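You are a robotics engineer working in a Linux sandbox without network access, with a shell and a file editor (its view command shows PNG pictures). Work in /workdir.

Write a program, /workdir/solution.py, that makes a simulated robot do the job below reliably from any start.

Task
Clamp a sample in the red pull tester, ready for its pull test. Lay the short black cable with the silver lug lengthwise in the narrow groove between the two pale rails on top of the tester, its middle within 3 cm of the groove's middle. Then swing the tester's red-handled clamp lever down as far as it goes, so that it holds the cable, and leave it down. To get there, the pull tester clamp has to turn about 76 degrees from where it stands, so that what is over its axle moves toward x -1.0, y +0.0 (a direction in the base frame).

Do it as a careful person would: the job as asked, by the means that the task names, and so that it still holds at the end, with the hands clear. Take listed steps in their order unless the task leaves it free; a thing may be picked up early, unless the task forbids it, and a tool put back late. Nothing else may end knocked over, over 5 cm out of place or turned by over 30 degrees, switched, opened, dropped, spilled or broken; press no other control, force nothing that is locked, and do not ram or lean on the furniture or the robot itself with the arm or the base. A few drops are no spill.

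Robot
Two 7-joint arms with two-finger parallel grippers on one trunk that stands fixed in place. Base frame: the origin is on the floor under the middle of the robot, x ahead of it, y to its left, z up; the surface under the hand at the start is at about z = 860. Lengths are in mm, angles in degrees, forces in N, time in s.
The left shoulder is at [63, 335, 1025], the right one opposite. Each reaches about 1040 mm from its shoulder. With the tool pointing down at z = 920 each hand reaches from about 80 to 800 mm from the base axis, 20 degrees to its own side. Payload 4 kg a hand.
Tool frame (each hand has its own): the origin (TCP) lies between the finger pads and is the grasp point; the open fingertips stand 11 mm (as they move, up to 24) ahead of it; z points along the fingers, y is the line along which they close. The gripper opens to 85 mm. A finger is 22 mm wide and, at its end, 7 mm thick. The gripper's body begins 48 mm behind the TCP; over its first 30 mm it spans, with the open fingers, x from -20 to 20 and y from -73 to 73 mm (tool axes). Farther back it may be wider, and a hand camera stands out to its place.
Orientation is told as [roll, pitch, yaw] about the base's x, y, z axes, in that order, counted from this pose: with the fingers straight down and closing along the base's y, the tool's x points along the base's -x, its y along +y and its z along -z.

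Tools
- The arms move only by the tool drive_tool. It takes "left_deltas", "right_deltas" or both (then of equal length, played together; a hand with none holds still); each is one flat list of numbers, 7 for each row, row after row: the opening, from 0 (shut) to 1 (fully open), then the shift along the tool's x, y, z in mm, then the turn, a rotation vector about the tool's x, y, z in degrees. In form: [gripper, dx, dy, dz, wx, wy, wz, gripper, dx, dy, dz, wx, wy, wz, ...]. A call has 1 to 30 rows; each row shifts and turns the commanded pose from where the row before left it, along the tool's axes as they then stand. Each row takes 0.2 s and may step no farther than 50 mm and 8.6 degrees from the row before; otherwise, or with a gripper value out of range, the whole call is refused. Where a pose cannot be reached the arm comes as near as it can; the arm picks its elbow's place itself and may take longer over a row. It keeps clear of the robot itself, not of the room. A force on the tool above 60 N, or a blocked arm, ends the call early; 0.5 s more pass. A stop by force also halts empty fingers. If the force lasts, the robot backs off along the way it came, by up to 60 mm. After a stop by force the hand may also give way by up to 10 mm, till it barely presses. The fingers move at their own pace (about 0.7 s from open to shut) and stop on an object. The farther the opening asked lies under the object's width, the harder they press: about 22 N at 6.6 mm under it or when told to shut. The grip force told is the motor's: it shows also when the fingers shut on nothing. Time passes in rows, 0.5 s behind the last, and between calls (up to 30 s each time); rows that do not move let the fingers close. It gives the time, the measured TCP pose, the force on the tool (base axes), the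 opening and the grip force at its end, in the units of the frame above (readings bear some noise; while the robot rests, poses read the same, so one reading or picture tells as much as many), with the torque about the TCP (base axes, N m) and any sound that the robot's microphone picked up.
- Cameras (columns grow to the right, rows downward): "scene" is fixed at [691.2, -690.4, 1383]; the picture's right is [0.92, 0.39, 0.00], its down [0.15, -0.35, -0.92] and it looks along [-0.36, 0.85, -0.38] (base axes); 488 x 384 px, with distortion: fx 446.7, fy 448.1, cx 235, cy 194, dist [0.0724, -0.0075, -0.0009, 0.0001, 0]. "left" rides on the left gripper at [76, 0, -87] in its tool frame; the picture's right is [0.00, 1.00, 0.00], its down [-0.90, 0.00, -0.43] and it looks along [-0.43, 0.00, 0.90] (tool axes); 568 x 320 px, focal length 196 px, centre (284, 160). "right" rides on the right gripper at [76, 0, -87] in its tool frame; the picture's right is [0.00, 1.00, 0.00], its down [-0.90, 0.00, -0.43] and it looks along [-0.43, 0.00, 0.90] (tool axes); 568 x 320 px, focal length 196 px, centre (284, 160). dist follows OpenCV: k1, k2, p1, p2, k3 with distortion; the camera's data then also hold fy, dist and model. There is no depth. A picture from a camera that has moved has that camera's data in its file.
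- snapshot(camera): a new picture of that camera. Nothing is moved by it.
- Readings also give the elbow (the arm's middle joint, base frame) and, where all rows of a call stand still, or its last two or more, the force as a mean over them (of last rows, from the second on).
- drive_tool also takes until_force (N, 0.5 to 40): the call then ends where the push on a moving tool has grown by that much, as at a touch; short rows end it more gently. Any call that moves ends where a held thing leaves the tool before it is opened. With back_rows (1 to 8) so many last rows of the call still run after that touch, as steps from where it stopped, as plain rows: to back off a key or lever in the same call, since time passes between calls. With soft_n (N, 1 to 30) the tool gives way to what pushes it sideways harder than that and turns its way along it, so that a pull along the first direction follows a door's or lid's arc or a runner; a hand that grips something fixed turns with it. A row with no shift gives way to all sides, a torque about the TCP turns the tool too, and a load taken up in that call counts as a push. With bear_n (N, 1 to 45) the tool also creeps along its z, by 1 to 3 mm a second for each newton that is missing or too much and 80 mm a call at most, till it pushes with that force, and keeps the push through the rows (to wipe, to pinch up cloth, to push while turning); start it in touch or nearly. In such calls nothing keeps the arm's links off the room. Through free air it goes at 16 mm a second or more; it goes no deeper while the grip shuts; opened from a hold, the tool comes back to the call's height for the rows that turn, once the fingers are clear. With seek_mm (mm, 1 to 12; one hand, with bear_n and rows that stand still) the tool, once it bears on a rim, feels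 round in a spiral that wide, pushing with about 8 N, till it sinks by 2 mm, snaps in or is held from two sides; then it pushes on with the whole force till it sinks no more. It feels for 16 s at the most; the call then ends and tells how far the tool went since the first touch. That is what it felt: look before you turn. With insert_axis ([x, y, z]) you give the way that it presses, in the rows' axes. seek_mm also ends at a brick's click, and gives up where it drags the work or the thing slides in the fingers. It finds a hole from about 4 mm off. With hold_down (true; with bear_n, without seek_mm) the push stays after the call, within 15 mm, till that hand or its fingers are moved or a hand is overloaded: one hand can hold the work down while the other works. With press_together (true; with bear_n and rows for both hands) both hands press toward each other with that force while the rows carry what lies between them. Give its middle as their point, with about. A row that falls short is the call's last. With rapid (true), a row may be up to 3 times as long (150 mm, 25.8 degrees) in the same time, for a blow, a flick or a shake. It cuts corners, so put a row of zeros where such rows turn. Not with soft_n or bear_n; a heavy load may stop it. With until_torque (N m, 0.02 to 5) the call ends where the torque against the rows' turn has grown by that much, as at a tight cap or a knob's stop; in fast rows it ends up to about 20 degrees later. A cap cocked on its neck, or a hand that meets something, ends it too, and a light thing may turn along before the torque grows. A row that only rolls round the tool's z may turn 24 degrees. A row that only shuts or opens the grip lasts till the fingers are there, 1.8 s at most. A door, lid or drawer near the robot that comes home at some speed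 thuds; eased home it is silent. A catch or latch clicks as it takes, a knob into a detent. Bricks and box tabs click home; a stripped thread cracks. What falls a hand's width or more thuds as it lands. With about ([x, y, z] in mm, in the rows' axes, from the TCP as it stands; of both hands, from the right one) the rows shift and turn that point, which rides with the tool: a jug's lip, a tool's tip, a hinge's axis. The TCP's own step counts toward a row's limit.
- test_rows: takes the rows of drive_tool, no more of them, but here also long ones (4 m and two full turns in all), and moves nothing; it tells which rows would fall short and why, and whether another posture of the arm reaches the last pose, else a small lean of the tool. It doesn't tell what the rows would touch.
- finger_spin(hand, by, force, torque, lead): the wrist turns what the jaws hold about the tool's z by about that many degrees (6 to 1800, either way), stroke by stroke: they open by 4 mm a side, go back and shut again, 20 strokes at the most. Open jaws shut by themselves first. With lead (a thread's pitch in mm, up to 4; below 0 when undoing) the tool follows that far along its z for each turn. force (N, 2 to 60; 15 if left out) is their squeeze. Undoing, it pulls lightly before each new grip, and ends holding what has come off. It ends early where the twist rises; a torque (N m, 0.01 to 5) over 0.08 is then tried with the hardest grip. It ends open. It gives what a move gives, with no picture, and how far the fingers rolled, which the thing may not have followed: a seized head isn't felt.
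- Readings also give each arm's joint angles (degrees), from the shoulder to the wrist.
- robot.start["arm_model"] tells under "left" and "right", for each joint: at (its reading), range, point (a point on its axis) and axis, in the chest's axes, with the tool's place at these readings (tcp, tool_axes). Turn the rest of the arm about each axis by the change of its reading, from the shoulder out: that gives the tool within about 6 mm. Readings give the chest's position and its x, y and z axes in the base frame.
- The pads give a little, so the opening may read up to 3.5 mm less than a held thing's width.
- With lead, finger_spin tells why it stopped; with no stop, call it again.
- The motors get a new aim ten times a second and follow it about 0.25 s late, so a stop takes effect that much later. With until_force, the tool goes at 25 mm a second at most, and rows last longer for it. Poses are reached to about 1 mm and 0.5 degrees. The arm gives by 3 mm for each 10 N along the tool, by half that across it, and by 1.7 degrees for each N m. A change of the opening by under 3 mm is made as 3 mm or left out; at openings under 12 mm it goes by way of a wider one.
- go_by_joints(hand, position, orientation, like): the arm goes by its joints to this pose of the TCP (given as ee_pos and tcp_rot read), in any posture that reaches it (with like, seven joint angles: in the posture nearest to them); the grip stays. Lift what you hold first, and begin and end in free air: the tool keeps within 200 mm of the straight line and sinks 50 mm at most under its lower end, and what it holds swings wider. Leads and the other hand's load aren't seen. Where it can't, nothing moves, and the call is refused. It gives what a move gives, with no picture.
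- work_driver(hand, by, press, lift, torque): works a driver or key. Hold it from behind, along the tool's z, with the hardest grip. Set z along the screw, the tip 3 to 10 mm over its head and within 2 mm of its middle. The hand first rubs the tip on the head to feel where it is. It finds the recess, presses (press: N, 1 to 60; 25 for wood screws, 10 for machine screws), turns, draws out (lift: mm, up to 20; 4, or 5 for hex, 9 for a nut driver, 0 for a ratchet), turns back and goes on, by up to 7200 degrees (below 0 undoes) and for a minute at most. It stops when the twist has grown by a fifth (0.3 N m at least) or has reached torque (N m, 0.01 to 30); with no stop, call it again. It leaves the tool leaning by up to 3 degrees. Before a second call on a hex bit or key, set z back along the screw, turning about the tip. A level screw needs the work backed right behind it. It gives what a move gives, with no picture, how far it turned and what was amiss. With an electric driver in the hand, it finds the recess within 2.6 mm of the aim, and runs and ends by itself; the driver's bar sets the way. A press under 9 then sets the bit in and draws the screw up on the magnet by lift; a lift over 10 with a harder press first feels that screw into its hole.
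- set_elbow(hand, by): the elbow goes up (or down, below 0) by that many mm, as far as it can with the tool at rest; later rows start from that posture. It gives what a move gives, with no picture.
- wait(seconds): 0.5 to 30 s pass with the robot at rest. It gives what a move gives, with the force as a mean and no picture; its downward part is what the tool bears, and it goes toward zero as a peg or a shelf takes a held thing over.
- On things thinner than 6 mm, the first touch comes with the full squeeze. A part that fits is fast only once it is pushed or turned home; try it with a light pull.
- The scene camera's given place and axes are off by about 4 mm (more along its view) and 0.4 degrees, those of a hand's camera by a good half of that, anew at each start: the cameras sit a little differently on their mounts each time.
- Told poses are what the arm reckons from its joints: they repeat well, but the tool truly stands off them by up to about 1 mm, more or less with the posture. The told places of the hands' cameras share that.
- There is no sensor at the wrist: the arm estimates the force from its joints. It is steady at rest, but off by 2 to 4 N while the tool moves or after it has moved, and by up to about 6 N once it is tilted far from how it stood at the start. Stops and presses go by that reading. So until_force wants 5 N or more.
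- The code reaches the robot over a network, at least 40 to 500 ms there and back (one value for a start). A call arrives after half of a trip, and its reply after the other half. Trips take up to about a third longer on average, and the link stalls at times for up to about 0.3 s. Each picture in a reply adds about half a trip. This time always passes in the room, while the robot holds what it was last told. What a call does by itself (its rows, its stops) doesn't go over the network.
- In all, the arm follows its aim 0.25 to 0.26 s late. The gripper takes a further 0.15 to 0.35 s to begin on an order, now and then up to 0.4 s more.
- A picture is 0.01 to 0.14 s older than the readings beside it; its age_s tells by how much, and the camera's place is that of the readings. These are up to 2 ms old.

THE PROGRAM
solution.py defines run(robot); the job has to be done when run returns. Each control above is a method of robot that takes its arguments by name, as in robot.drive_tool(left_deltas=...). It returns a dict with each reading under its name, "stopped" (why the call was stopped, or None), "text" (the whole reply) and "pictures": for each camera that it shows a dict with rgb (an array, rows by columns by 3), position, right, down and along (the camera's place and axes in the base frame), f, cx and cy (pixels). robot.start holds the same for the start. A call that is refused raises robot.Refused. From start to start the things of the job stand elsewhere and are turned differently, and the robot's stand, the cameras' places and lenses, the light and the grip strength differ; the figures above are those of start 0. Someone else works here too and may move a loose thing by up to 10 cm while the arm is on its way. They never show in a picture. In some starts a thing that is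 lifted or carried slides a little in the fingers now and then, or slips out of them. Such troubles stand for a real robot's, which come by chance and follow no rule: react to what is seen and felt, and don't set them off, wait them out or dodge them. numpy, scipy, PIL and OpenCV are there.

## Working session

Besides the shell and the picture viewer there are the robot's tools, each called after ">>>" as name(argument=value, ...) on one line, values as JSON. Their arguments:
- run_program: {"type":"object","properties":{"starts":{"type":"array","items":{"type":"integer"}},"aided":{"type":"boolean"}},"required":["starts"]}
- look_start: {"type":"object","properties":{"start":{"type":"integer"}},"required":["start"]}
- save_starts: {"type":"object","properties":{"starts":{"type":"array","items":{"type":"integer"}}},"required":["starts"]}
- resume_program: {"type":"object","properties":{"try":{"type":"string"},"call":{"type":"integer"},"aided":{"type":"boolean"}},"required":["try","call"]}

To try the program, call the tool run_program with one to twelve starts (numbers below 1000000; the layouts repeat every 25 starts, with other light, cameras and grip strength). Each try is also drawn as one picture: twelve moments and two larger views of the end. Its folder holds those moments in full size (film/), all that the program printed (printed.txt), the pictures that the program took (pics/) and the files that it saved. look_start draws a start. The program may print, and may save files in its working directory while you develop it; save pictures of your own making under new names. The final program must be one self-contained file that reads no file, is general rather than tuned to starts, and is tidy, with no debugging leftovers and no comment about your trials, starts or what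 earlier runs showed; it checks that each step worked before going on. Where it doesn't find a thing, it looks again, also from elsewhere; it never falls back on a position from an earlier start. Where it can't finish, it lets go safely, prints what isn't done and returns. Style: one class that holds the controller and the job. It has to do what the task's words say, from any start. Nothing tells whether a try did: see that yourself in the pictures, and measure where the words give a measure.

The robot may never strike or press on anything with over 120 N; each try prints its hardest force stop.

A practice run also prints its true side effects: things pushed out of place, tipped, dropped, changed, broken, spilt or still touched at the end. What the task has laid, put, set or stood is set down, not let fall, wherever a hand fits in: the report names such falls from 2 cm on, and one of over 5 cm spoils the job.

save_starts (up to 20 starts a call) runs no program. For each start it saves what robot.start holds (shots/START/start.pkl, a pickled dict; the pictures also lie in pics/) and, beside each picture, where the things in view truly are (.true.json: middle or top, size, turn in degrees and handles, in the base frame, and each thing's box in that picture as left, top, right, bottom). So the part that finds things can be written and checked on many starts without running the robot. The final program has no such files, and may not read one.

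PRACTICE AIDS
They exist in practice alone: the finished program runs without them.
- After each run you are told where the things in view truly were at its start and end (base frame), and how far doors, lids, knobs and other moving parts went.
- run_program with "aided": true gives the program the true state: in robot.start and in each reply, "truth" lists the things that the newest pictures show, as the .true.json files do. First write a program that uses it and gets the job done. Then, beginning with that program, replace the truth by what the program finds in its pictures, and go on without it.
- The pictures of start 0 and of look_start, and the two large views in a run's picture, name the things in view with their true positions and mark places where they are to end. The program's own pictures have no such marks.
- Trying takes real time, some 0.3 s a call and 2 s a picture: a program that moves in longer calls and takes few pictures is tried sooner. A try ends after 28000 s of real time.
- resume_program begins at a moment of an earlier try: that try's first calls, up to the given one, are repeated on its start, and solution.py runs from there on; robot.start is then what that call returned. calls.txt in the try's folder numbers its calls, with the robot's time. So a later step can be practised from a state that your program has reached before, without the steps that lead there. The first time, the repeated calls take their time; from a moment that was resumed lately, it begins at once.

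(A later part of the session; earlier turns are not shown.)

View /tmp/r.png

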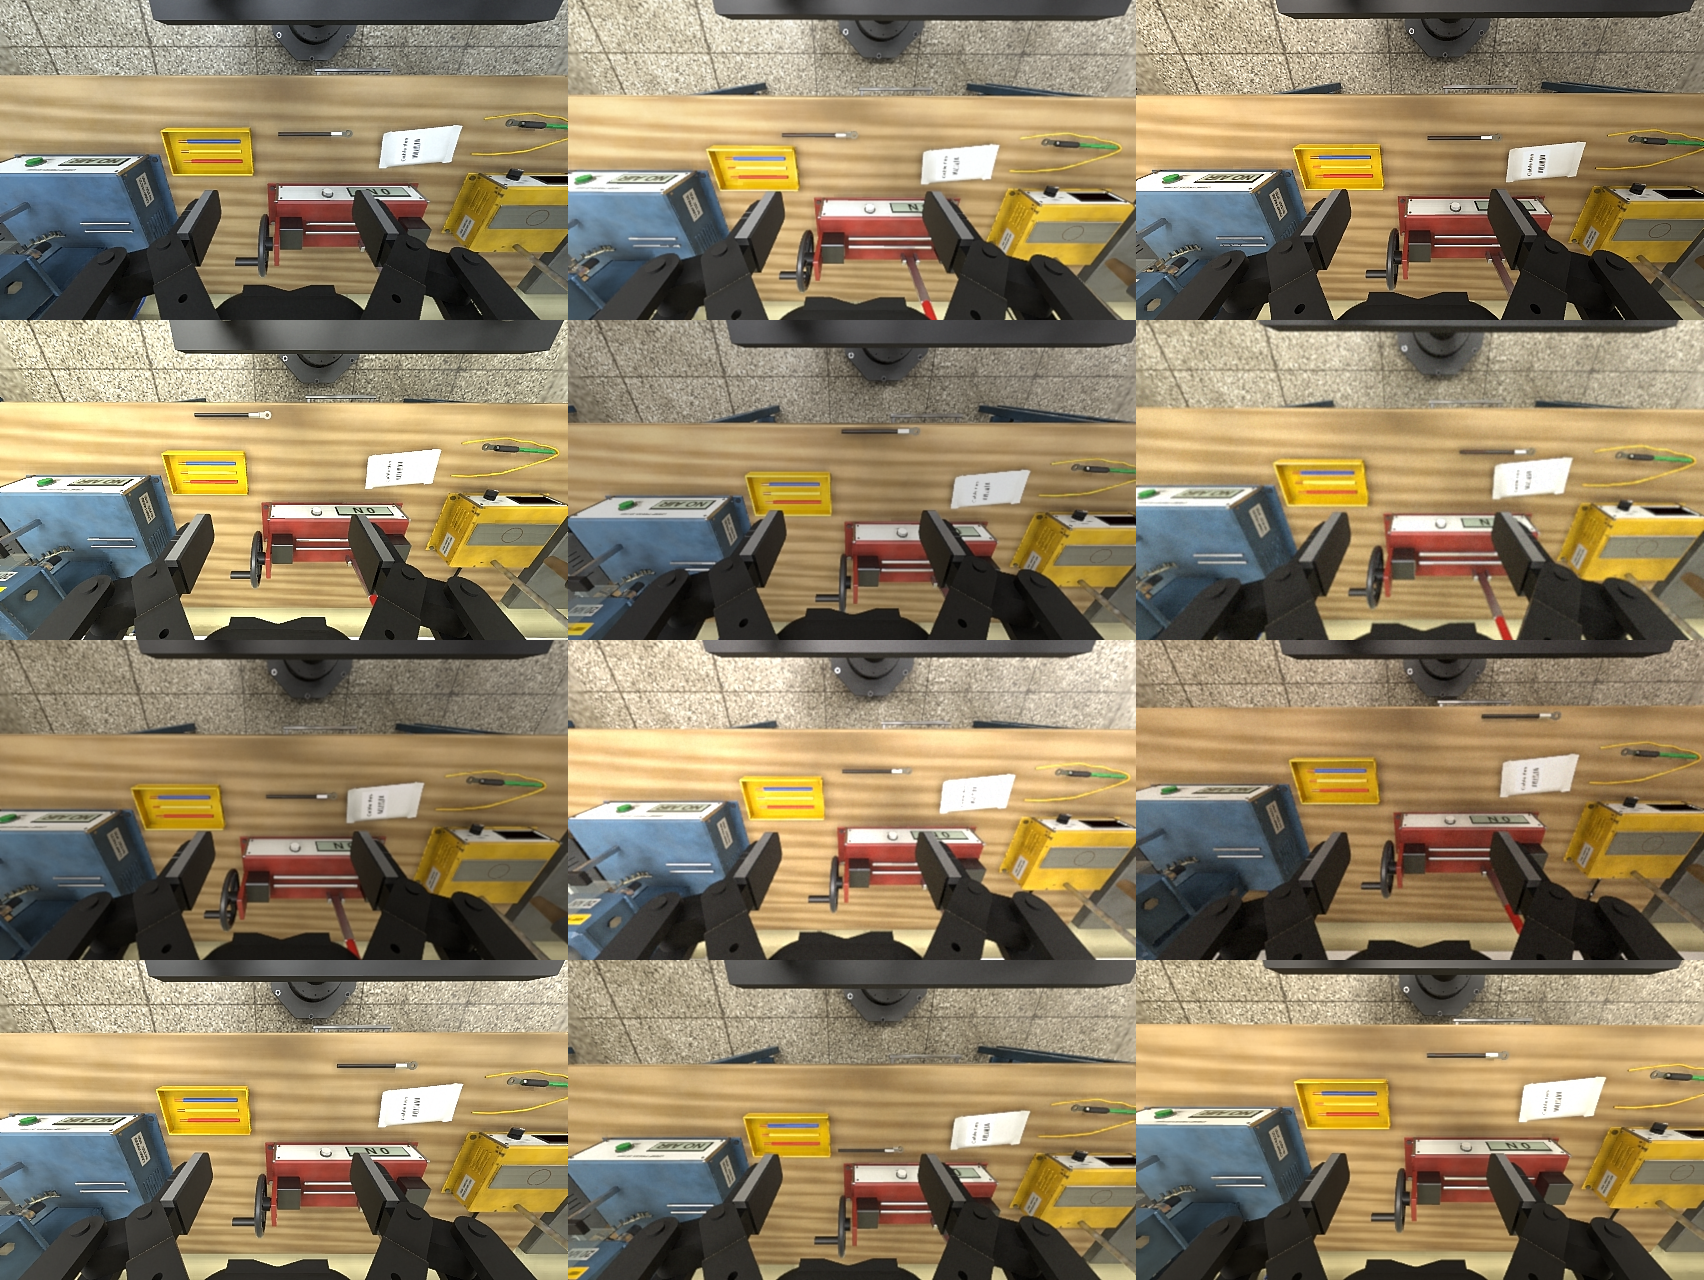

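View /tmp/s.png

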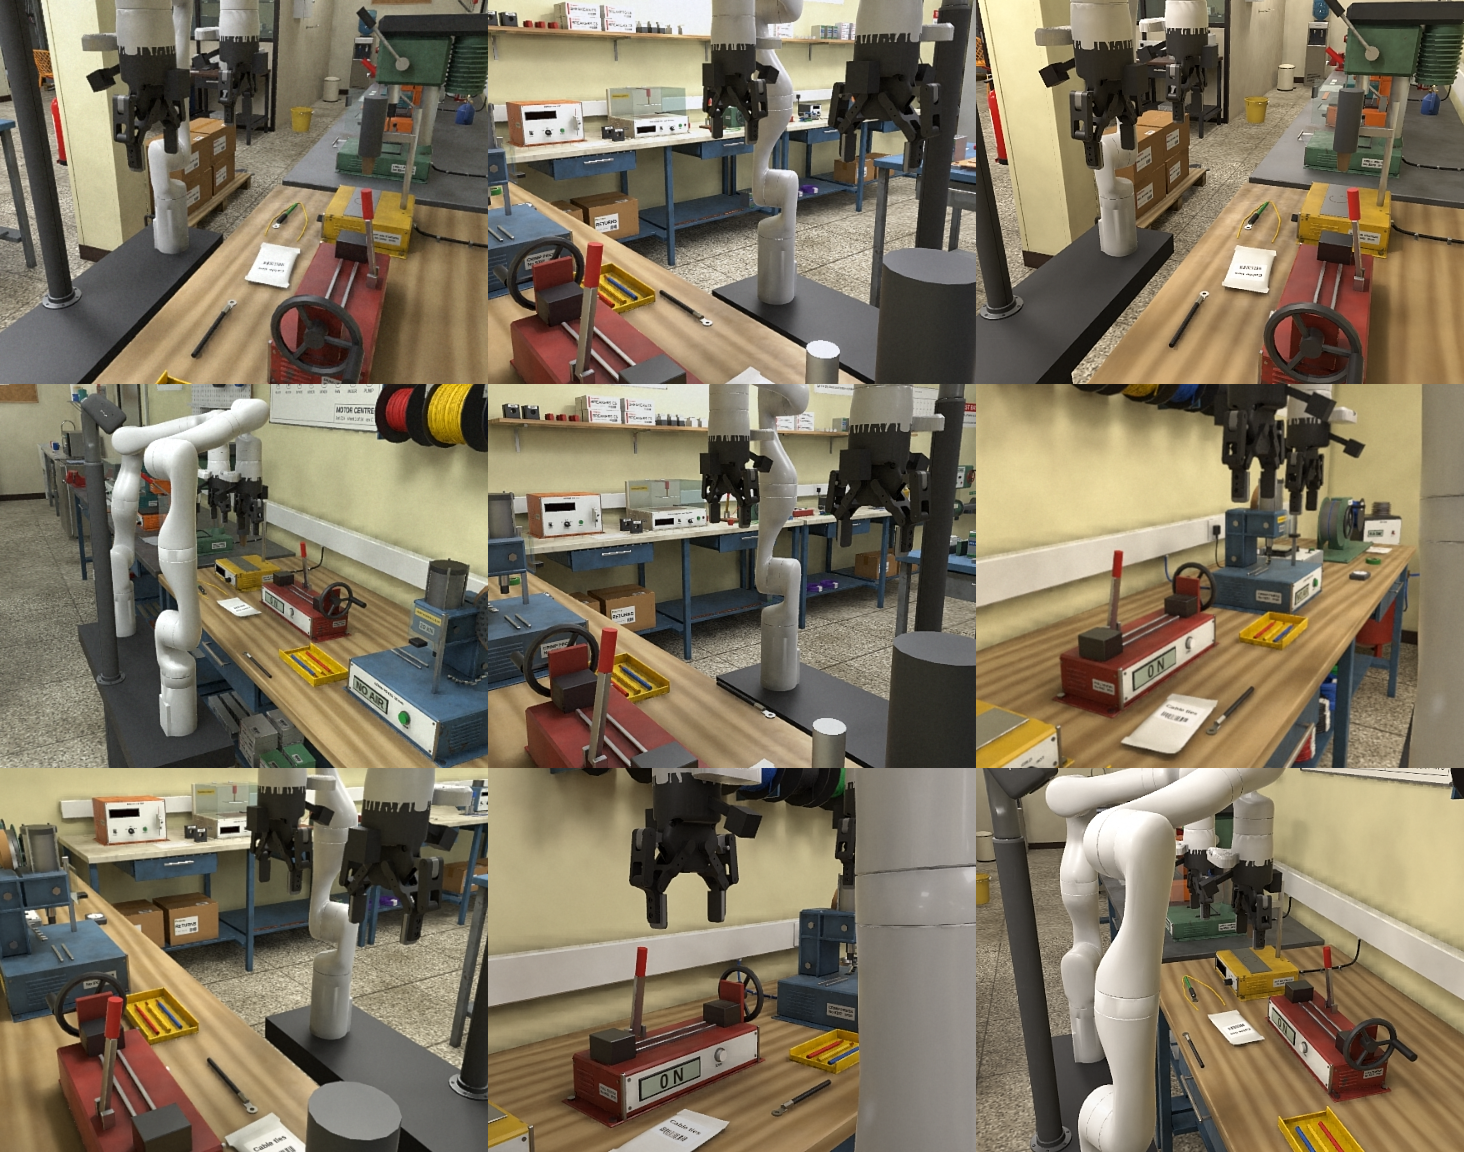

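```bash
cd /workdir; mkdir -p dev; cat > dev/base.py <<'E'
import numpy as np, pickle
from scipy.spatial.transform import Rotation as Rot
R0=np.diag([-1.,1.,-1.])
def ori(yaw=0,lean=0,roll=0):
    # yaw about the tool, then lean forward (tool z toward +x), roll about base x
    return Rot.from_euler('x',roll,degrees=True).as_matrix()@Rot.from_euler('y',-lean,degrees=True).as_matrix()@Rot.from_euler('z',yaw,degrees=True).as_matrix()@R0
class B:
    def __init__(s,robot):
        s.r=robot; s.last=robot.start; s.g={'left':1.,'right':1.}; s.n=0; s.truth={}
        s.take(robot.start)
    def take(s,r):
        if 'right_ee_pos' in r: s.last=r
        for t in r.get('truth',[]) or []:
            if isinstance(t,dict): s.truth[t['name']]=t
        return r
    def pose(s,h):
        return np.array(s.last[h+'_ee_pos']), Rot.from_euler('xyz',s.last[h+'_tcp_rot'],degrees=True).as_matrix()@R0
    def rows(s,h,way,g,step=45,ang=8):
        p,R=s.pose(h); out=[]
        for q,Q in way:
            q=np.array(q,float); Q=R if Q is None else Q
            rv=Rot.from_matrix(R.T@Q).as_rotvec()
            n=int(max(1,np.ceil(np.linalg.norm(q-p)/step),np.ceil(np.degrees(np.linalg.norm(rv))/ang)))
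            d=(q-p)/n; dR=Rot.from_rotvec(rv/n).as_matrix()
            for i in range(n):
                out.append([g,*(R.T@d),*np.degrees(rv/n)]); R=R@dR
            p=q
        return out
    def go(s,h,way,g=None,step=45,ang=8,still=0,**k):
        if g is not None: s.g[h]=g
        rows=s.rows(h,way,s.g[h],step,ang)+[[s.g[h],0,0,0,0,0,0]]*still
        for i in range(0,len(rows),30):
            r=s.take(s.r.drive_tool(**{h+'_deltas':[float(x) for w in rows[i:i+30] for x in w]},**k))
            if r['stopped']: break
        print('go',h,np.round(way[-1][0],1),'->',r[h+'_ee_pos'],r[h+'_tcp_rot'],'F',r[h+'_wrist_force'],'w',r[h+'_width'],r[h+'_grip_force'],'J',r[h+'_joint angles'],r['stopped'],list(r.get('pictures',{})))
        return r
    def snap(s,c,name):
        r=s.take(s.r.snapshot(camera=c)); p=r['pictures'][c]
        pickle.dump((p,{k:v for k,v in s.last.items() if k not in('pictures','arm_model')},dict(s.truth)),open(f'{name}.pkl','wb'))
        return r
E
cat dev/base.py > solution.py; cat >> solution.py <<'E'
def run(robot):
    b=B(robot); print(type(robot.start['truth']), str(robot.start['truth'])[:300])
    G=np.array(b.truth['pull tester groove']['top']); C=np.array(b.truth['crimped cable tail']['centre'])
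    r=b.go('left',[([300,400,1230],ori())]); print(r['text'])
    b.go('right',[(G+[-60,0,220],ori(0,0))]); r=b.snap('right','a'); print(r['text'], r.keys())
    b.go('right',[(G+[-130,20,130],ori(0,25))]); b.snap('right','b')
    b.go('right',[(G+[-130,20,130],ori(0,25))],g=0,still=4); b.snap('right','b0')
    b.go('right',[(G+[-90,-10,110],ori(-90,15))],g=1); b.snap('right','c')
    b.go('right',[(G+[-10,-20,60],ori(-90,15))],g=0.12,still=3); b.snap('right','d'); b.snap('scene','ds')
    b.go('right',[(G+[-5,-20,45],ori(-90,15))]); b.snap('right','e')
    b.go('right',[(G+[-60,-20,100],ori(-90,15)),(C+[0,0,150],ori(-90,0))],g=1); b.snap('right','f')
    b.go('right',[(C+[0,-15,70],ori(-90,0))],g=0.45,still=2); b.snap('right','g')
    r=b.go('right',[(C+[0,-15,30],ori(-90,0))]); 
    r=b.go('right',[(C+[0,-15,10],ori(-90,0))],until_force=6,step=3); print(r['text']); b.snap('right','h')
    p,R=b.pose('right')
    b.go('right',[(p+[0,0,4],R)])
    p,R=b.pose('right')
    r=b.go('right',[(p,R)],g=0); print(r['text']); b.snap('right','i')
    b.go('right',[(p+[0,0,60],R)]); b.snap('right','j')
    b.go('right',[(p+[0,0,160],R),(G+[-10,-15,70],ori(-90,15))]); b.snap('right','k')
    b.go('right',[(G+[-5,-15,40],ori(-90,15))]); b.snap('right','l');b.snap('scene','ls')
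    r=b.go('right',[(G+[-5,-15,10],ori(-90,15))],until_force=6,step=3); b.snap('right','m')
    p,R=b.pose('right')
    b.go('right',[(p+[0,0,3],R)])
    p,R=b.pose('right')
    r=b.go('right',[(p,R)],g=0.25); b.snap('right','n')
    b.go('right',[(p+[-10,0,60],R)]); b.snap('right','o')
    b.go('right',[(G+[-130,0,130],ori(-90,15)),(G+[-130,20,130],ori(0,25))],g=1); b.snap('right','p')
E
```

```text
(no output)
```

>>> run_program(starts=[0], aided=true)

```text
start 0: the program ran to its end; ended at 48 s after 40 calls; force stops 0; side effects: none; picture: runs/004_start0/film.png
truly, at the start (base frame, mm): crimped cable tail middle [399.0, -90.0, 865.0], turned 90.0 degrees; pull tester groove top [600.0, -10.0, 940.0], turned -90.0 degrees; pull tester clamp middle [634.0, 40.0, 1037.0], turned to 80.0 degrees (shut 0.0, open 80.0); pull tester wheel middle [608.0, -206.0, 990.0], turned to 0.0 degrees (shut 0.0, open 360.0); bag of cable ties middle [431.0, 149.0, 866.0]; pull tester zero button middle [524.0, -60.0, 912.0], slid to -0.0 (shut 0.0, open 4.0); stripped cable tail middle [415.0, -330.0, 868.0], turned -90.0 degrees; stripped cable tail middle [440.0, -330.0, 868.0], turned -90.0 degrees; stripped tail tray middle [440.0, -330.0, 872.0], turned -180.0 degrees; stripped cable tail middle [465.0, -330.0, 868.0], turned -90.0 degrees; hot air dial middle [490.0, 375.0, 891.0], turned to 0.0 degrees (shut 0.0, open 120.0); length of yellow wire middle [398.0, 402.0, 862.0]; sleeved cable tail middle [379.0, 416.0, 865.0], turned -94.0 degrees
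truly, at the end (base frame, mm): crimped cable tail middle [603.0, -10.0, 945.0], turned 92.0 degrees; pull tester groove top [600.0, -10.0, 940.0], turned -90.0 degrees; pull tester clamp middle [634.0, 40.0, 1037.0], turned to 80.0 degrees (shut 0.0, open 80.0); pull tester zero button middle [524.0, -60.0, 912.0], slid to -0.0 (shut 0.0, open 4.0); bag of cable ties middle [431.0, 149.0, 866.0]; pull tester wheel middle [608.0, -206.0, 990.0], turned to 0.0 degrees (shut 0.0, open 360.0); wiring bench first drawer middle [481.0, 0.0, 735.0], slid to 0.0 (shut 0.0, open 360.0); sleeved cable tail middle [379.0, 416.0, 865.0], turned -94.0 degrees; length of yellow wire middle [398.0, 402.0, 862.0]; hot air dial middle [490.0, 375.0, 891.0], turned to 0.0 degrees (shut 0.0, open 120.0); stripped cable tail middle [465.0, -330.0, 868.0], turned -90.0 degrees; stripped cable tail middle [440.0, -330.0, 868.0], turned -90.0 degrees; stripped cable tail middle [415.0, -330.0, 868.0], turned -90.0 degrees; stripped tail tray middle [440.0, -330.0, 872.0], turned -180.0 degrees
truly, parts that move: pull tester clamp turns from 0 (shut) to 80 (open) degrees: 80 at the start, 80 to 80 on the way, 80 at the end; pull tester wheel turns from 0 (shut) to 360 (open) degrees: 0 at the start, 0 to 0 on the way, 0 at the end; pull tester zero button slides from 0 (shut) to 4 (open) mm: -0 at the start, -0 to -0 on the way, -0 at the end; hot air dial turns from 0 (shut) to 120 (open) degrees: 0 at the start, 0 to 0 on the way, 0 at the end; wiring bench first drawer slides from 0 (shut) to 360 (open) mm: 0 at the start, 0 to 0 on the way, 0 at the end
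8.7, -105.0, 887.4] [0.1, 0.1, -90.0] F [-0.2, 1.1, -1.9] w 38.8 0.0 J [41.6, 24.4, 11.1, 108.2, -6.2, 47.9, 62.7] None []
go right [ 398.7 -105.   887.4] -> [399.0, -104.8, 886.6] [0.1, 0.1, -90.0] F [0.3, 0.7, 0.1] w 9.2 21.9 J [41.5, 24.5, 11.1, 108.2, -6.2, 47.8, 62.7] None []
clock: 28.8
left_ee_pos: [300.1, 399.9, 1230.3]
left_tcp_rot: [0.0, 0.0, 0.0]
left_wrist_force: [-2.2, -1.8, -0.5]
left_mean force: [-2.19, -1.77, -0.49]
left_torque: [0.18, -0.6, -0.02]
left_width: 85.2
left_grip_force: 0.2
left_joint angles: [58.1, -16.3, 50.0, 80.0, 13.2, 110.1, 175.4]
left_elbow: [6.9, 430.1, 1430.0]
right_ee_pos: [399.0, -104.8, 886.6]
right_tcp_rot: [0.1, 0.1, -90.0]
right_wrist_force: [0.3, 0.7, 0.1]
right_mean force: [0.21, 0.76, -0.42]
right_torque: [-0.03, -0.1, 0.15]
right_width: 9.2
right_grip_force: 21.9
right_joint angles: [41.5, 24.5, 11.1, 108.2, -6.2, 47.8, 62.7]
right_elbow: [194.9, -218.0, 1407.1]
right joints allow a turn about the tool's z of: [300.0, -180.0]
chest position: [0.1, 0.1, 1024.6]
chest axes: [[1.0, 0.0, 0.0], [0.0, 1.0, 0.0], [0.0, 0.0, 1.0]]
go right [ 398.7 -105.   947.4] -> [398.6, -105.2, 947.9] [0.1, 0.1, -90.0] F [0.3, 0.3, -1.1] w 9.2 22.2 J [41.8, 19.1, 11.2, 102.7, -4.3, 58.5, 61.0] None []
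go right [ 590.  -25. 1010.] -> [590.3, -24.8, 1009.2] [14.9, -0.1, -90.0] F [-1.5, -0.4, 0.0] w 9.2 22.2 J [41.2, 34.4, 13.3, 67.9, 0.3, 65.7, 59.0] None []
go right [595. -25. 980.] -> [594.5, -24.3, 979.9] [14.9, -0.1, -90.0] F [-1.1, 2.2, -2.4] w 9.2 21.7 J [40.8, 35.9, 12.9, 70.6, 0.3, 61.4, 58.7] None []
go right [595. -25. 950.] -> [595.0, -25.2, 969.6] [14.9, -0.2, -90.0] F [-1.8, 0.5, 0.4] w 9.2 22.0 J [40.6, 36.4, 12.7, 71.7, 0.3, 59.9, 58.7] stopped in row 6 (right hand): the force on the tool changed by as much as was asked; the commanded pose now lies on the row's line, as far along as the tool got []
go right [595.  -25.2 972.6] -> [594.9, -25.3, 972.2] [14.9, -0.1, -90.0] F [-1.3, 2.6, -1.9] w 9.2 22.0 J [40.6, 36.2, 12.7, 71.4, 0.3, 60.3, 58.7] None []
go right [594.9 -25.3 972.2] -> [595.5, -25.8, 973.6] [15.2, -0.1, -90.1] F [0.5, 0.6, 0.5] w 21.6 0.0 J [40.7, 36.0, 12.8, 71.6, 0.4, 60.0, 58.6] None []
go right [ 584.9  -25.3 1032.2] -> [584.3, -25.6, 1031.5] [14.8, -0.1, -90.0] F [-1.4, 1.5, -1.3] w 21.2 0.0 J [40.9, 33.0, 12.4, 66.0, 1.1, 68.9, 58.5] None []
go right [ 470.   10. 1070.] -> [470.4, 10.0, 1069.7] [0.2, -25.1, -0.2] F [-0.2, 1.5, -0.7] w 84.8 0.1 J [47.7, 18.7, -3.8, 84.9, 23.2, 62.0, 120.4] None []
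```

```bash
cd /workdir; ls runs/004_start0 runs/004_start0/pics | head -70 | tr '\n' ' '; grep -E "^go|^<class" runs/004_start0/printed.txt | cut -c1-260 | head -14; cat > dev/mont.py <<'E'
import sys,pickle
from PIL import Image,ImageDraw
out=sys.argv[1]; sc=float(sys.argv[2]); n=int(sys.argv[3]); fs=sys.argv[4:]
ims=[]
for f in fs:
    i=Image.fromarray(pickle.load(open(f,'rb'))[0]['rgb']) if f.endswith('pkl') else Image.open(f).convert('RGB')
    i=i.resize((int(i.width*sc),int(i.height*sc)),Image.BICUBIC); ImageDraw.Draw(i).text((3,3),f[-40:],fill=(255,0,255)); ims.append(i)
w=max(i.width for i in ims);h=max(i.height for i in ims)
S=Image.new('RGB',(w*n,h*((len(ims)+n-1)//n)))
for k,i in enumerate(ims): S.paste(i,(k%n*w,k//n*h))
S.save(out)
E
cd runs/004_start0; python3 ../../dev/mont.py /tmp/a.png 1.5 2 a.pkl b.pkl b0.pkl c.pkl d.pkl e.pkl;  python3 ../../dev/mont.py /tmp/b.png 1.5 2 f.pkl g.pkl j.pkl l.pkl o.pkl p.pkl
```

```text
runs/004_start0: a.pkl b.pkl b0.pkl c.pkl calls.txt d.pkl ds.pkl e.pkl f.pkl film film.png g.pkl h.pkl i.pkl j.pkl k.pkl l.pkl ls.pkl m.pkl n.pkl o.pkl p.pkl pics printed.txt solution.py  runs/004_start0/pics: 000_left.json 000_left.png 000_right.json 000_right.png 000_scene.json 000_scene.png 004_right.json 004_right.png 006_right.json 006_right.png 008_right.json 008_right.png 011_right.json 011_right.png 013_right.json 013_right.png 014_scene.json 014_scene.png 016_right.json 016_right.png 018_right.json 018_right.png 021_right.json 021_right.png 024_right.json 024_right.png 028_right.json 028_right.png 030_right.json 030_right.png 033_right.json 033_right.png 035_right.json 035_right.png 036_scene.json 036_scene.png 038_right.json 038_right.png 042_right.json 042_right.png 044_right.json 044_right.png <class 'list'> [{'name': 'crimped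 cable tail', 'centre': [399.0, -90.0, 865.0], 'size': [169.0, 16.0, 10.0], 'yaw': 90.0, 'tilt': 0, 'foot_top_z': [860.0, 870.0]}, {'name': 'pull tester groove', 'top': [600.0, -10.0, 940.0], 'size': [200.0, 22.0], 'yaw': -90.0
go left [ 300  400 1230] -> [300.0, 400.5, 1230.4] [-0.3, 0.0, 0.0] F [-1.2, -4.8, -0.6] w 85.2 0.1 J [58.4, -16.4, 50.4, 79.9, 13.1, 110.2, 175.5] None []
go right [ 540.  -10. 1160.] -> [539.3, -10.8, 1157.7] [-0.1, 0.1, 0.0] F [-1.1, 1.2, -0.5] w 85.2 0.1 J [33.3, 45.1, -1.8, 17.5, 1.5, 117.6, 146.1] None []
go right [ 470.   10. 1070.] -> [469.7, 11.0, 1072.1] [0.1, -25.1, 0.2] F [-0.4, 1.5, -2.2] w 85.2 0.1 J [50.8, 18.5, 0.4, 84.7, 21.5, 61.9, 122.1] None []
go right [ 470.   10. 1070.] -> [470.2, 10.0, 1069.6] [0.0, -24.9, -0.3] F [-0.3, 2.4, -1.0] w 0.0 15.9 J [50.7, 18.7, 0.5, 84.7, 21.4, 61.9, 121.7] None []
go right [ 510.  -20. 1050.] -> [511.1, -20.1, 1050.7] [14.7, 0.1, -90.1] F [-1.1, 3.9, 0.1] w 85.2 0.2 J [48.5, 24.6, 14.2, 76.3, 2.9, 67.7, 52.9] None []
go right [ 590.  -30. 1000.] -> [589.9, -30.2, 1000.0] [15.4, -0.2, -89.9] F [-2.0, 0.9, -0.4] w 10.4 0.0 J [40.9, 34.0, 13.1, 70.4, 0.8, 63.1, 59.1] None []
go right [595. -30. 985.] -> [594.9, -29.9, 985.2] [15.0, 0.1, -89.9] F [-1.2, 1.2, 0.1] w 10.4 0.0 J [40.1, 35.1, 12.6, 71.0, 0.2, 61.4, 59.4] None []
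go right [ 399.  -90. 1015.] -> [398.5, -89.7, 1015.4] [-0.1, 0.1, -90.0] F [-0.8, 1.0, -1.2] w 85.2 0.0 J [43.5, 16.3, 11.1, 93.2, -3.4, 70.9, 58.3] None []
go right [ 399. -105.  935.] -> [399.1, -105.1, 934.7] [0.0, 0.0, -90.0] F [-0.3, 2.0, 0.2] w 38.8 0.0 J [41.0, 20.2, 10.2, 104.0, -4.2, 56.2, 60.9] None []
go right [ 399. -105.  895.] -> [399.5, -104.7, 894.3] [-0.1, 0.0, -90.0] F [-0.3, 1.8, 1.7] w 38.8 0.1 J [41.8, 23.9, 11.5, 107.4, -6.1, 49.5, 62.7] None []
go right [ 399. -105.  875.] -> [398.8, -105.1, 882.7] [0.0, 0.0, -90.0] F [0.3, 1.3, 0.5] w 38.4 0.1 J [41.5, 24.9, 11.1, 108.5, -6.3, 47.2, 62.8] stopped in row 7 (right hand): the force on the tool changed by as much as was asked; the commanded pose now lie
go right [ 398.8 -105.1  886.7] -> [398.7, -105.0, 887.4] [0.1, 0.1, -90.0] F [-0.2, 1.1, -1.9] w 38.8 0.0 J [41.6, 24.4, 11.1, 108.2, -6.2, 47.9, 62.7] None []
go right [ 398.7 -105.   887.4] -> [399.0, -104.8, 886.6] [0.1, 0.1, -90.0] F [0.3, 0.7, 0.1] w 9.2 21.9 J [41.5, 24.5, 11.1, 108.2, -6.2, 47.8, 62.7] None []
```

View /tmp/a.png

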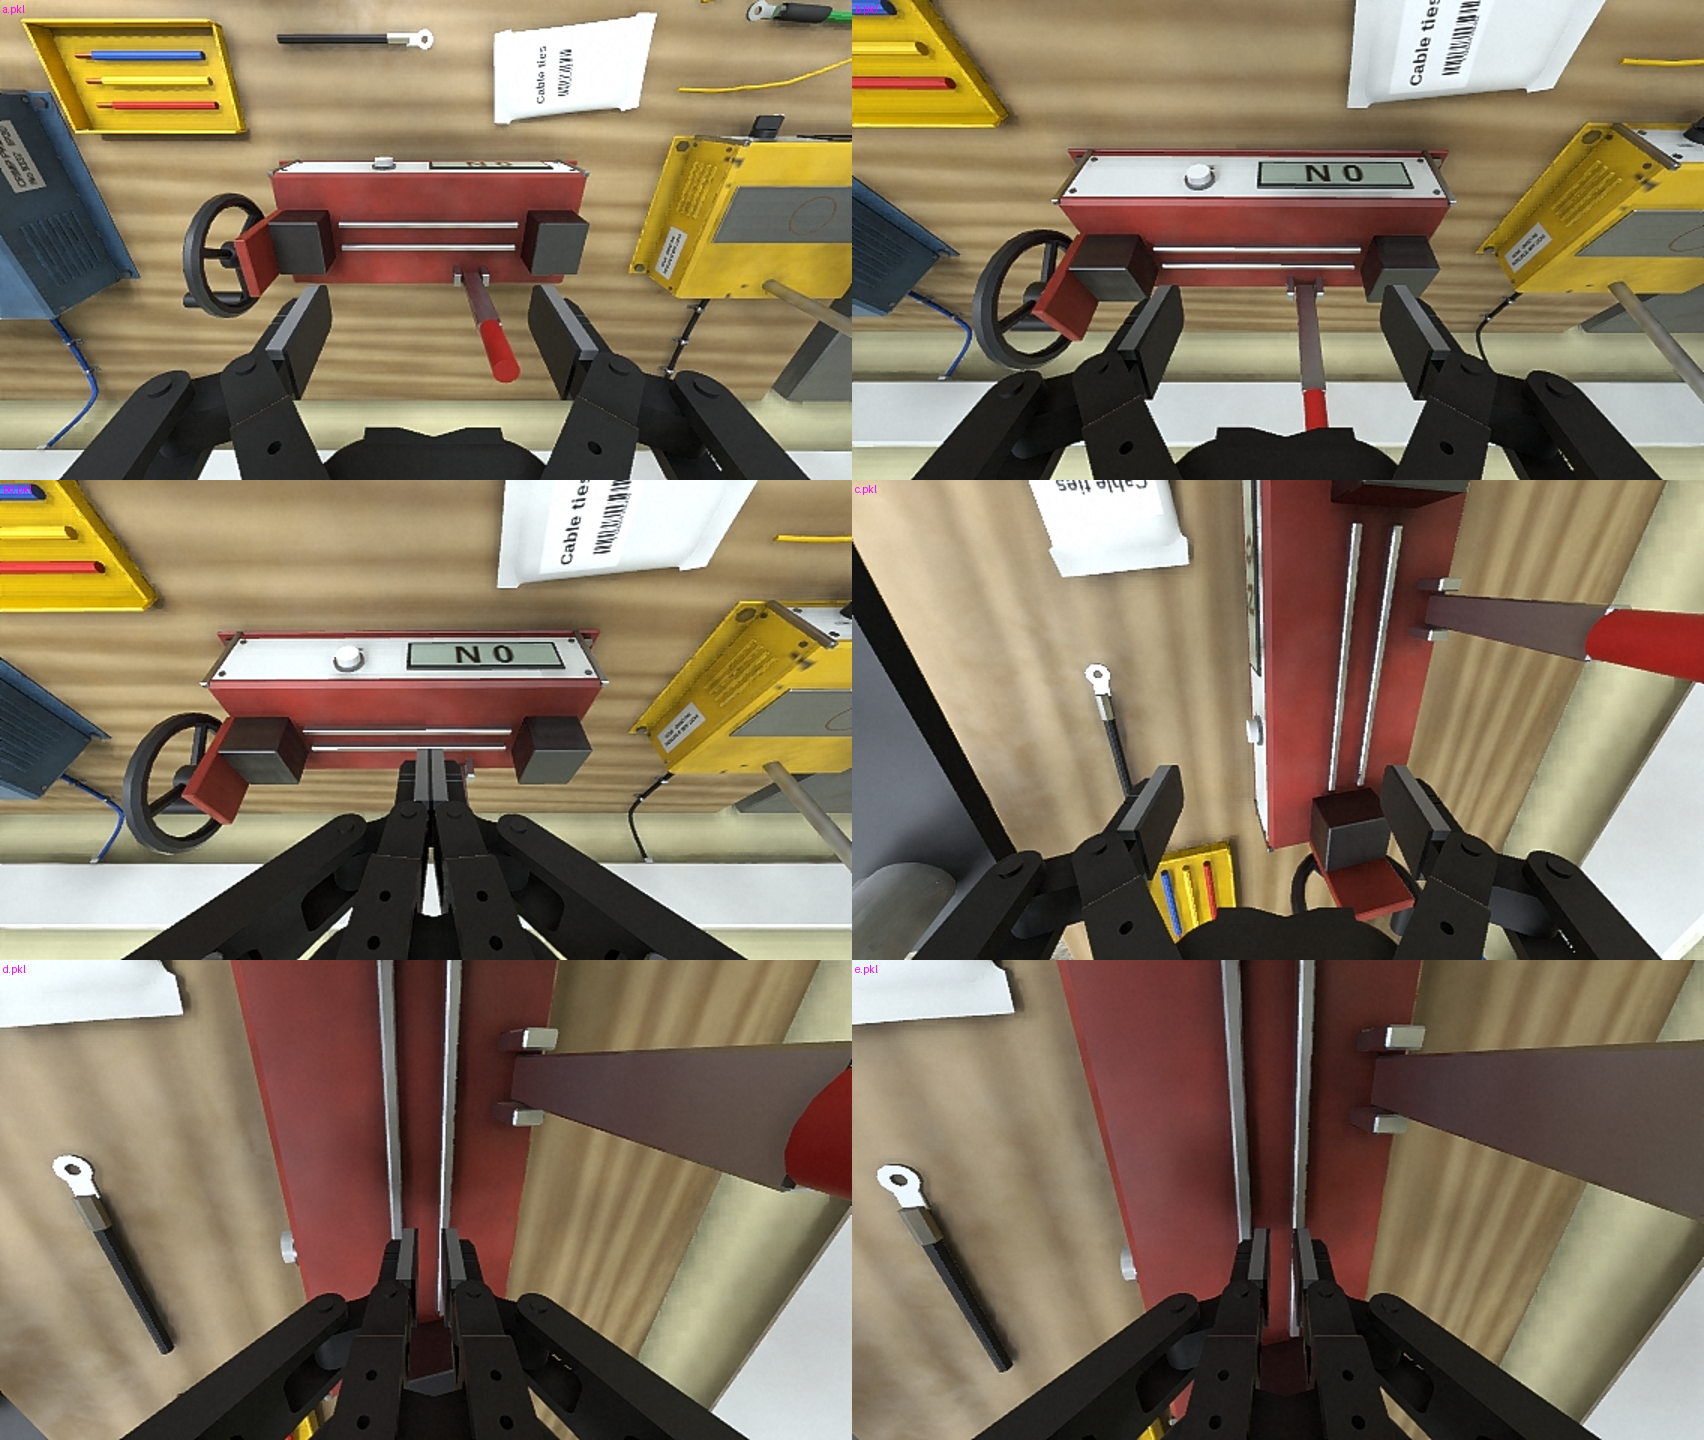

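View /tmp/b.png

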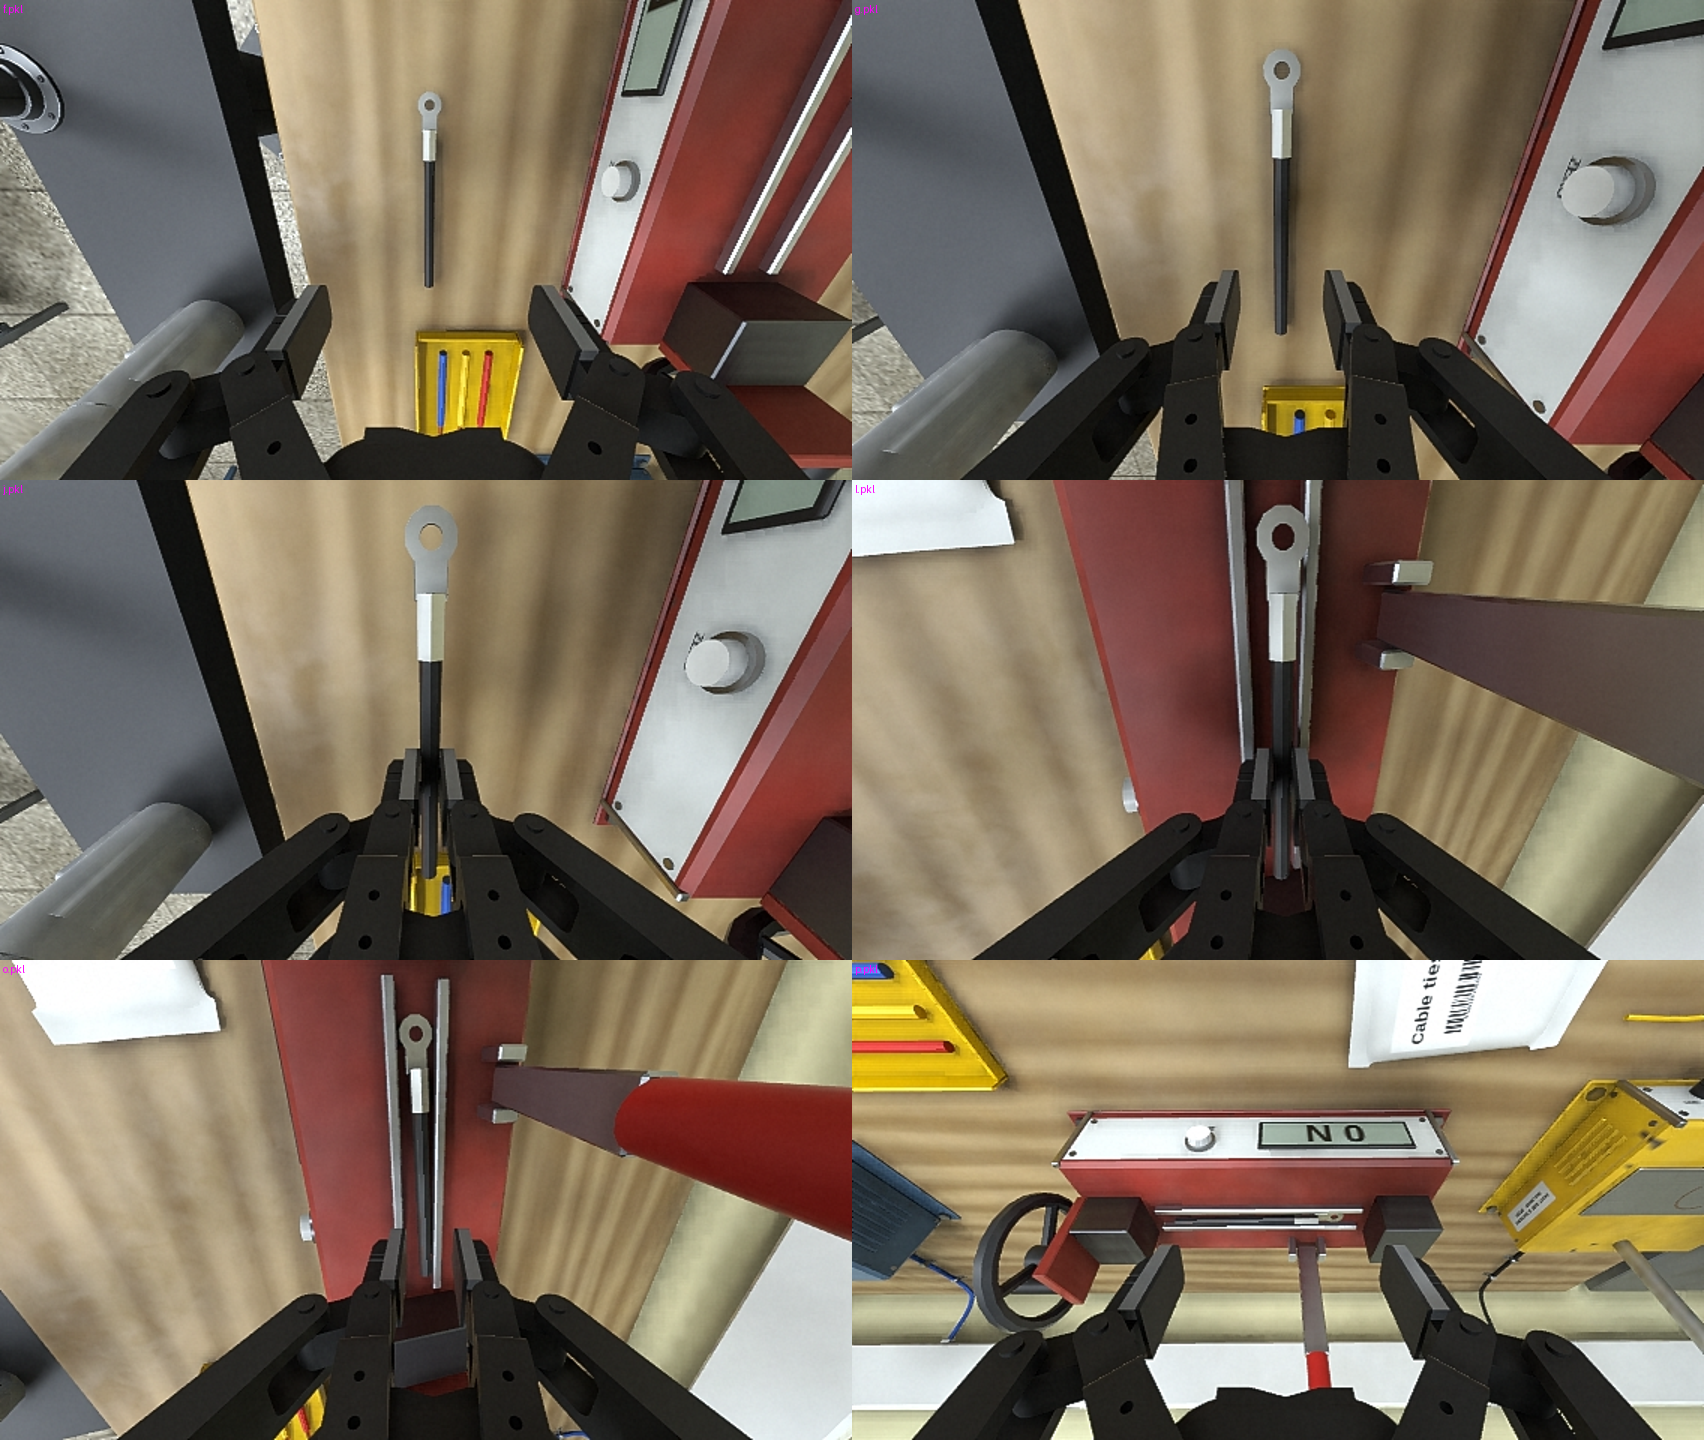

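```bash
cd /workdir; cat > dev/geo.py <<'E'
import numpy as np, pickle, cv2
def proj(p,P):
    d=np.asarray(P,float)-p['position']; z=d@p['along']
    return np.stack([p['cx']+p['f']*(d@p['right'])/z,p['cy']+p['f']*(d@p['down'])/z],-1)
def ray(p,u,v): return p['along']+p['right']*(u-p['cx'])/p['f']+p['down']*(v-p['cy'])/p['f']
def hit(p,u,v,z):
    r=ray(p,u,v); return p['position']+r*(z-p['position'][2])/r[2]
def ortho(p,x0,x1,y0,y1,z,s):
    X,Y=np.meshgrid(np.arange(x0,x1,s),np.arange(y0,y1,s),indexing='ij')
    uv=proj(p,np.stack([X,Y,np.full_like(X,z,dtype=float)],-1)).astype(np.float32)
    return cv2.remap(p['rgb'],uv[...,0]-.5,uv[...,1]-.5,cv2.INTER_CUBIC)
def tri(obs):
    A=np.zeros((3,3));b=np.zeros(3)
    for p,u,v in obs:
        r=ray(p,u,v);r=r/np.linalg.norm(r);M=np.eye(3)-np.outer(r,r);A+=M;b+=M@p['position']
    return np.linalg.solve(A,b)
E
cat > /tmp/o.py <<'E'
import sys; sys.path.insert(0,'/workdir/dev')
from geo import *
L=lambda n:pickle.load(open(f'/workdir/runs/004_start0/{n}.pkl','rb'))[0]
ims=[]
for n,z in [('a',940),('c',946)]:
    o=ortho(L(n),500,690,-260,200,z,1/3.).copy()
    for x in range(500,690,20): cv2.line(o,(0,(x-500)*3),(12,(x-500)*3),(0,255,0));cv2.putText(o,str(x),(14,(x-500)*3+4),0,.4,(0,255,0))
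    for y in range(-260,200,20): cv2.line(o,((y+260)*3,0),((y+260)*3,10),(0,255,0));cv2.putText(o,str(y),((y+260)*3-10,22),0,.4,(0,255,0))
    ims.append(o)
cv2.imwrite('/tmp/a.png',np.vstack(ims)[...,::-1])
a,b,c=L('a'),L('b'),L('c')
s=1/1.5
print('handle top',hit(a,507*s,368*s,1115), 'handle start',tri([(a,490*s,322*s),(b,(1315-852)*s,392*s)]))
print('block R top',tri([(a,587*s,222*s),(b,(1439-852)*s,265*s)]),tri([(a,535*s,222*s),(b,(1378-852)*s,265*s)]))
print('block L top',tri([(a,321*s,222*s),(b,(1142-852)*s,264*s)]),tri([(a,268*s,222*s),(b,(1070-852)*s,264*s)]))
print('plate',tri([(a,235*s,236*s),(b,(1034-852)*s,312*s)]))
for n in 'acdeoj': print(n,L(n)['position'])
E
python3 /tmp/o.py
```

```text
handle top [ 614.24643522   39.97095781 1115.        ] handle start [ 622.79757852   41.17380519 1063.21534474]
block R top [572.85912332 150.5569257  974.47853327] [572.82594331  98.23636956 974.66346804]
block L top [ 574.89215374 -111.14877458  972.34560574] [ 573.12913525 -167.47869624  973.87503774]
plate [ 566.8048187  -169.95748098 1021.60170749]
a [ 463.6  -10.5 1245.9]
c [ 489.3   55.2 1135.1]
d [ 567.1   45.4 1083.6]
e [ 572.4   45.4 1069.2]
o [ 562.6   50.  1115.5]
j [ 399.   -30.1 1035.2]
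```

View /tmp/a.png

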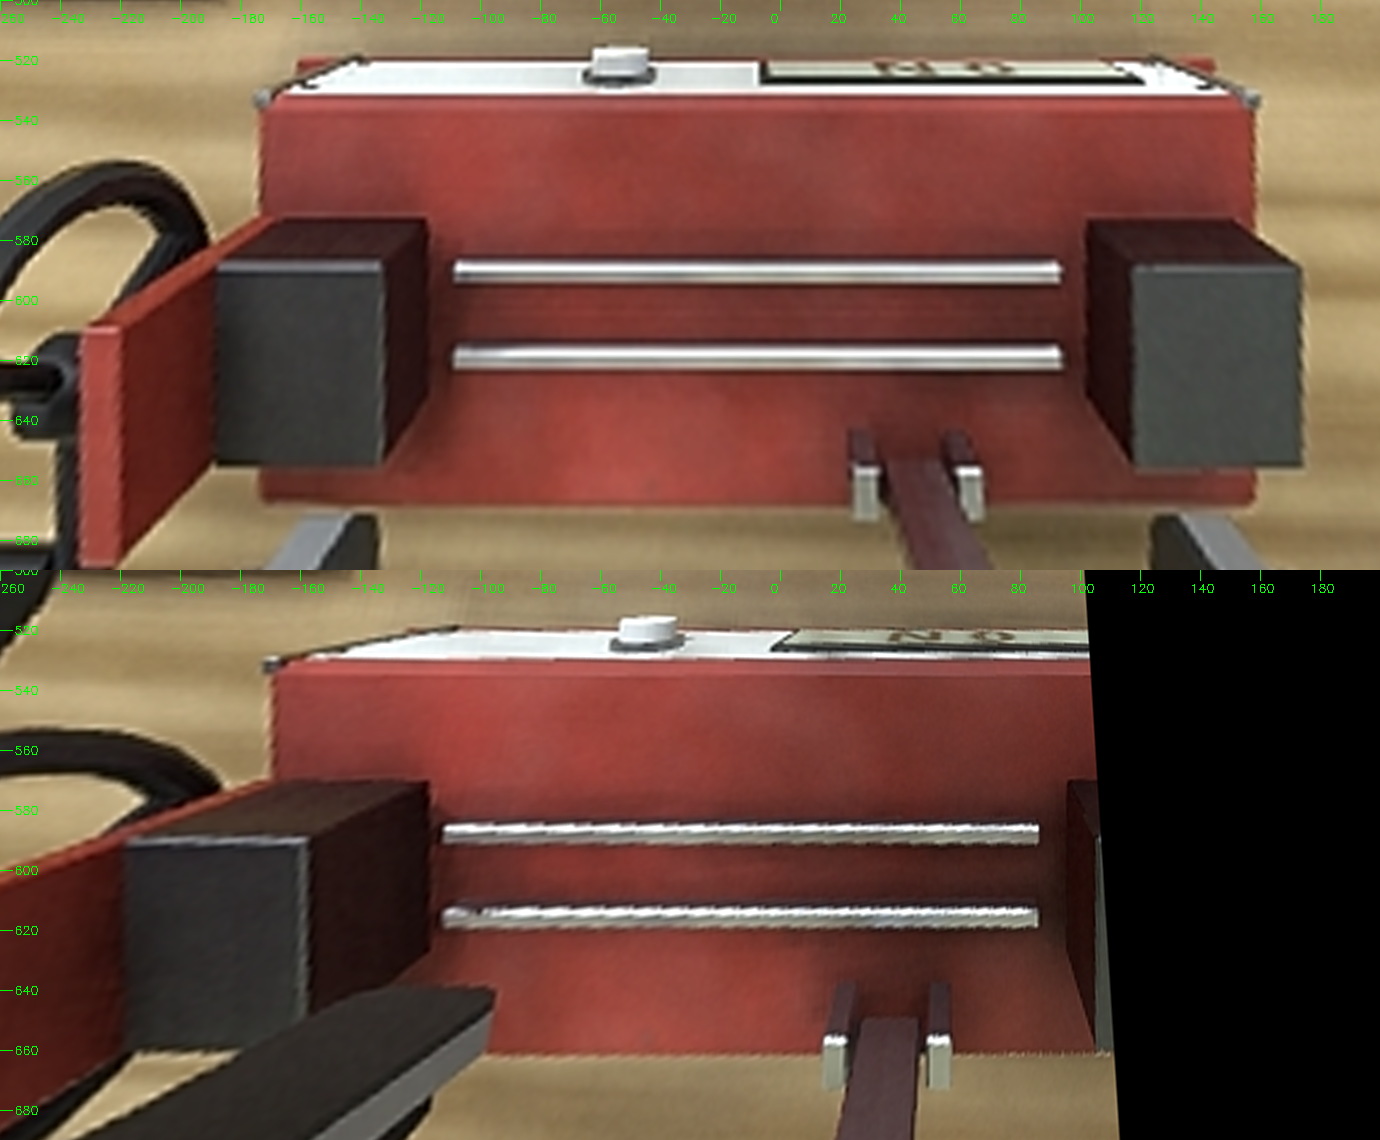

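```bash
cd /workdir; tail -4 runs/004_start0/calls.txt | cut -c1-200; cat dev/base.py > solution.py; cat >> solution.py <<'E'
def run(robot):
    b=B(robot); b.snap('right','a0')
    P=np.array(b.truth['pull tester clamp']['pivot']); lean=30; R=ori(0,lean)
    def tcp(th,extra=0,r=135):
        t=np.radians(th); u=np.array([-np.cos(t),0,np.sin(t)]); n=np.array([np.sin(t),0,np.cos(t)])
        off=9+max(0,(160-r)*np.tan(np.radians(th-90+lean)))+extra
        return P+r*u+off*n-R@np.array([11,0,24.])
    b.go('right',[(np.array([500,20,1170.]),R)],g=0)
    b.go('right',[(tcp(80,10)+[0,0,50],R)]); b.snap('right','a')
    b.go('right',[(tcp(80,10),R)],step=15); b.snap('right','b'); b.snap('scene','bs')
    for th in [78,74,70,60,50,40,30,20,12,8,6,4,2,0,-2]:
        r=b.go('right',[(tcp(th),R)],step=6,still=2)
        b.snap('right',f't{th}')
        print('   ',th,r.get('right_mean force'),r['right_torque'],b.truth['pull tester clamp']['now'],[l for l in r['text'].split('\n') if 'sound' in l or 'click' in l])
        if np.linalg.norm(r['right_wrist_force'])>40 or r['stopped']: break
    b.snap('scene','cs')
    p,_=b.pose('right')
    b.go('right',[(p+[-10,0,60],R)]); b.snap('right','c'); print(b.truth['pull tester clamp'])
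    b.go('right',[(p+[-60,-50,150],ori(0,20))],g=1); b.snap('right','d'); print(b.truth['pull tester clamp'])
E
```

```text
37 43.5 s drive_tool
38 43.8 s snapshot
39 47.7 s drive_tool
40 47.9 s snapshot
```

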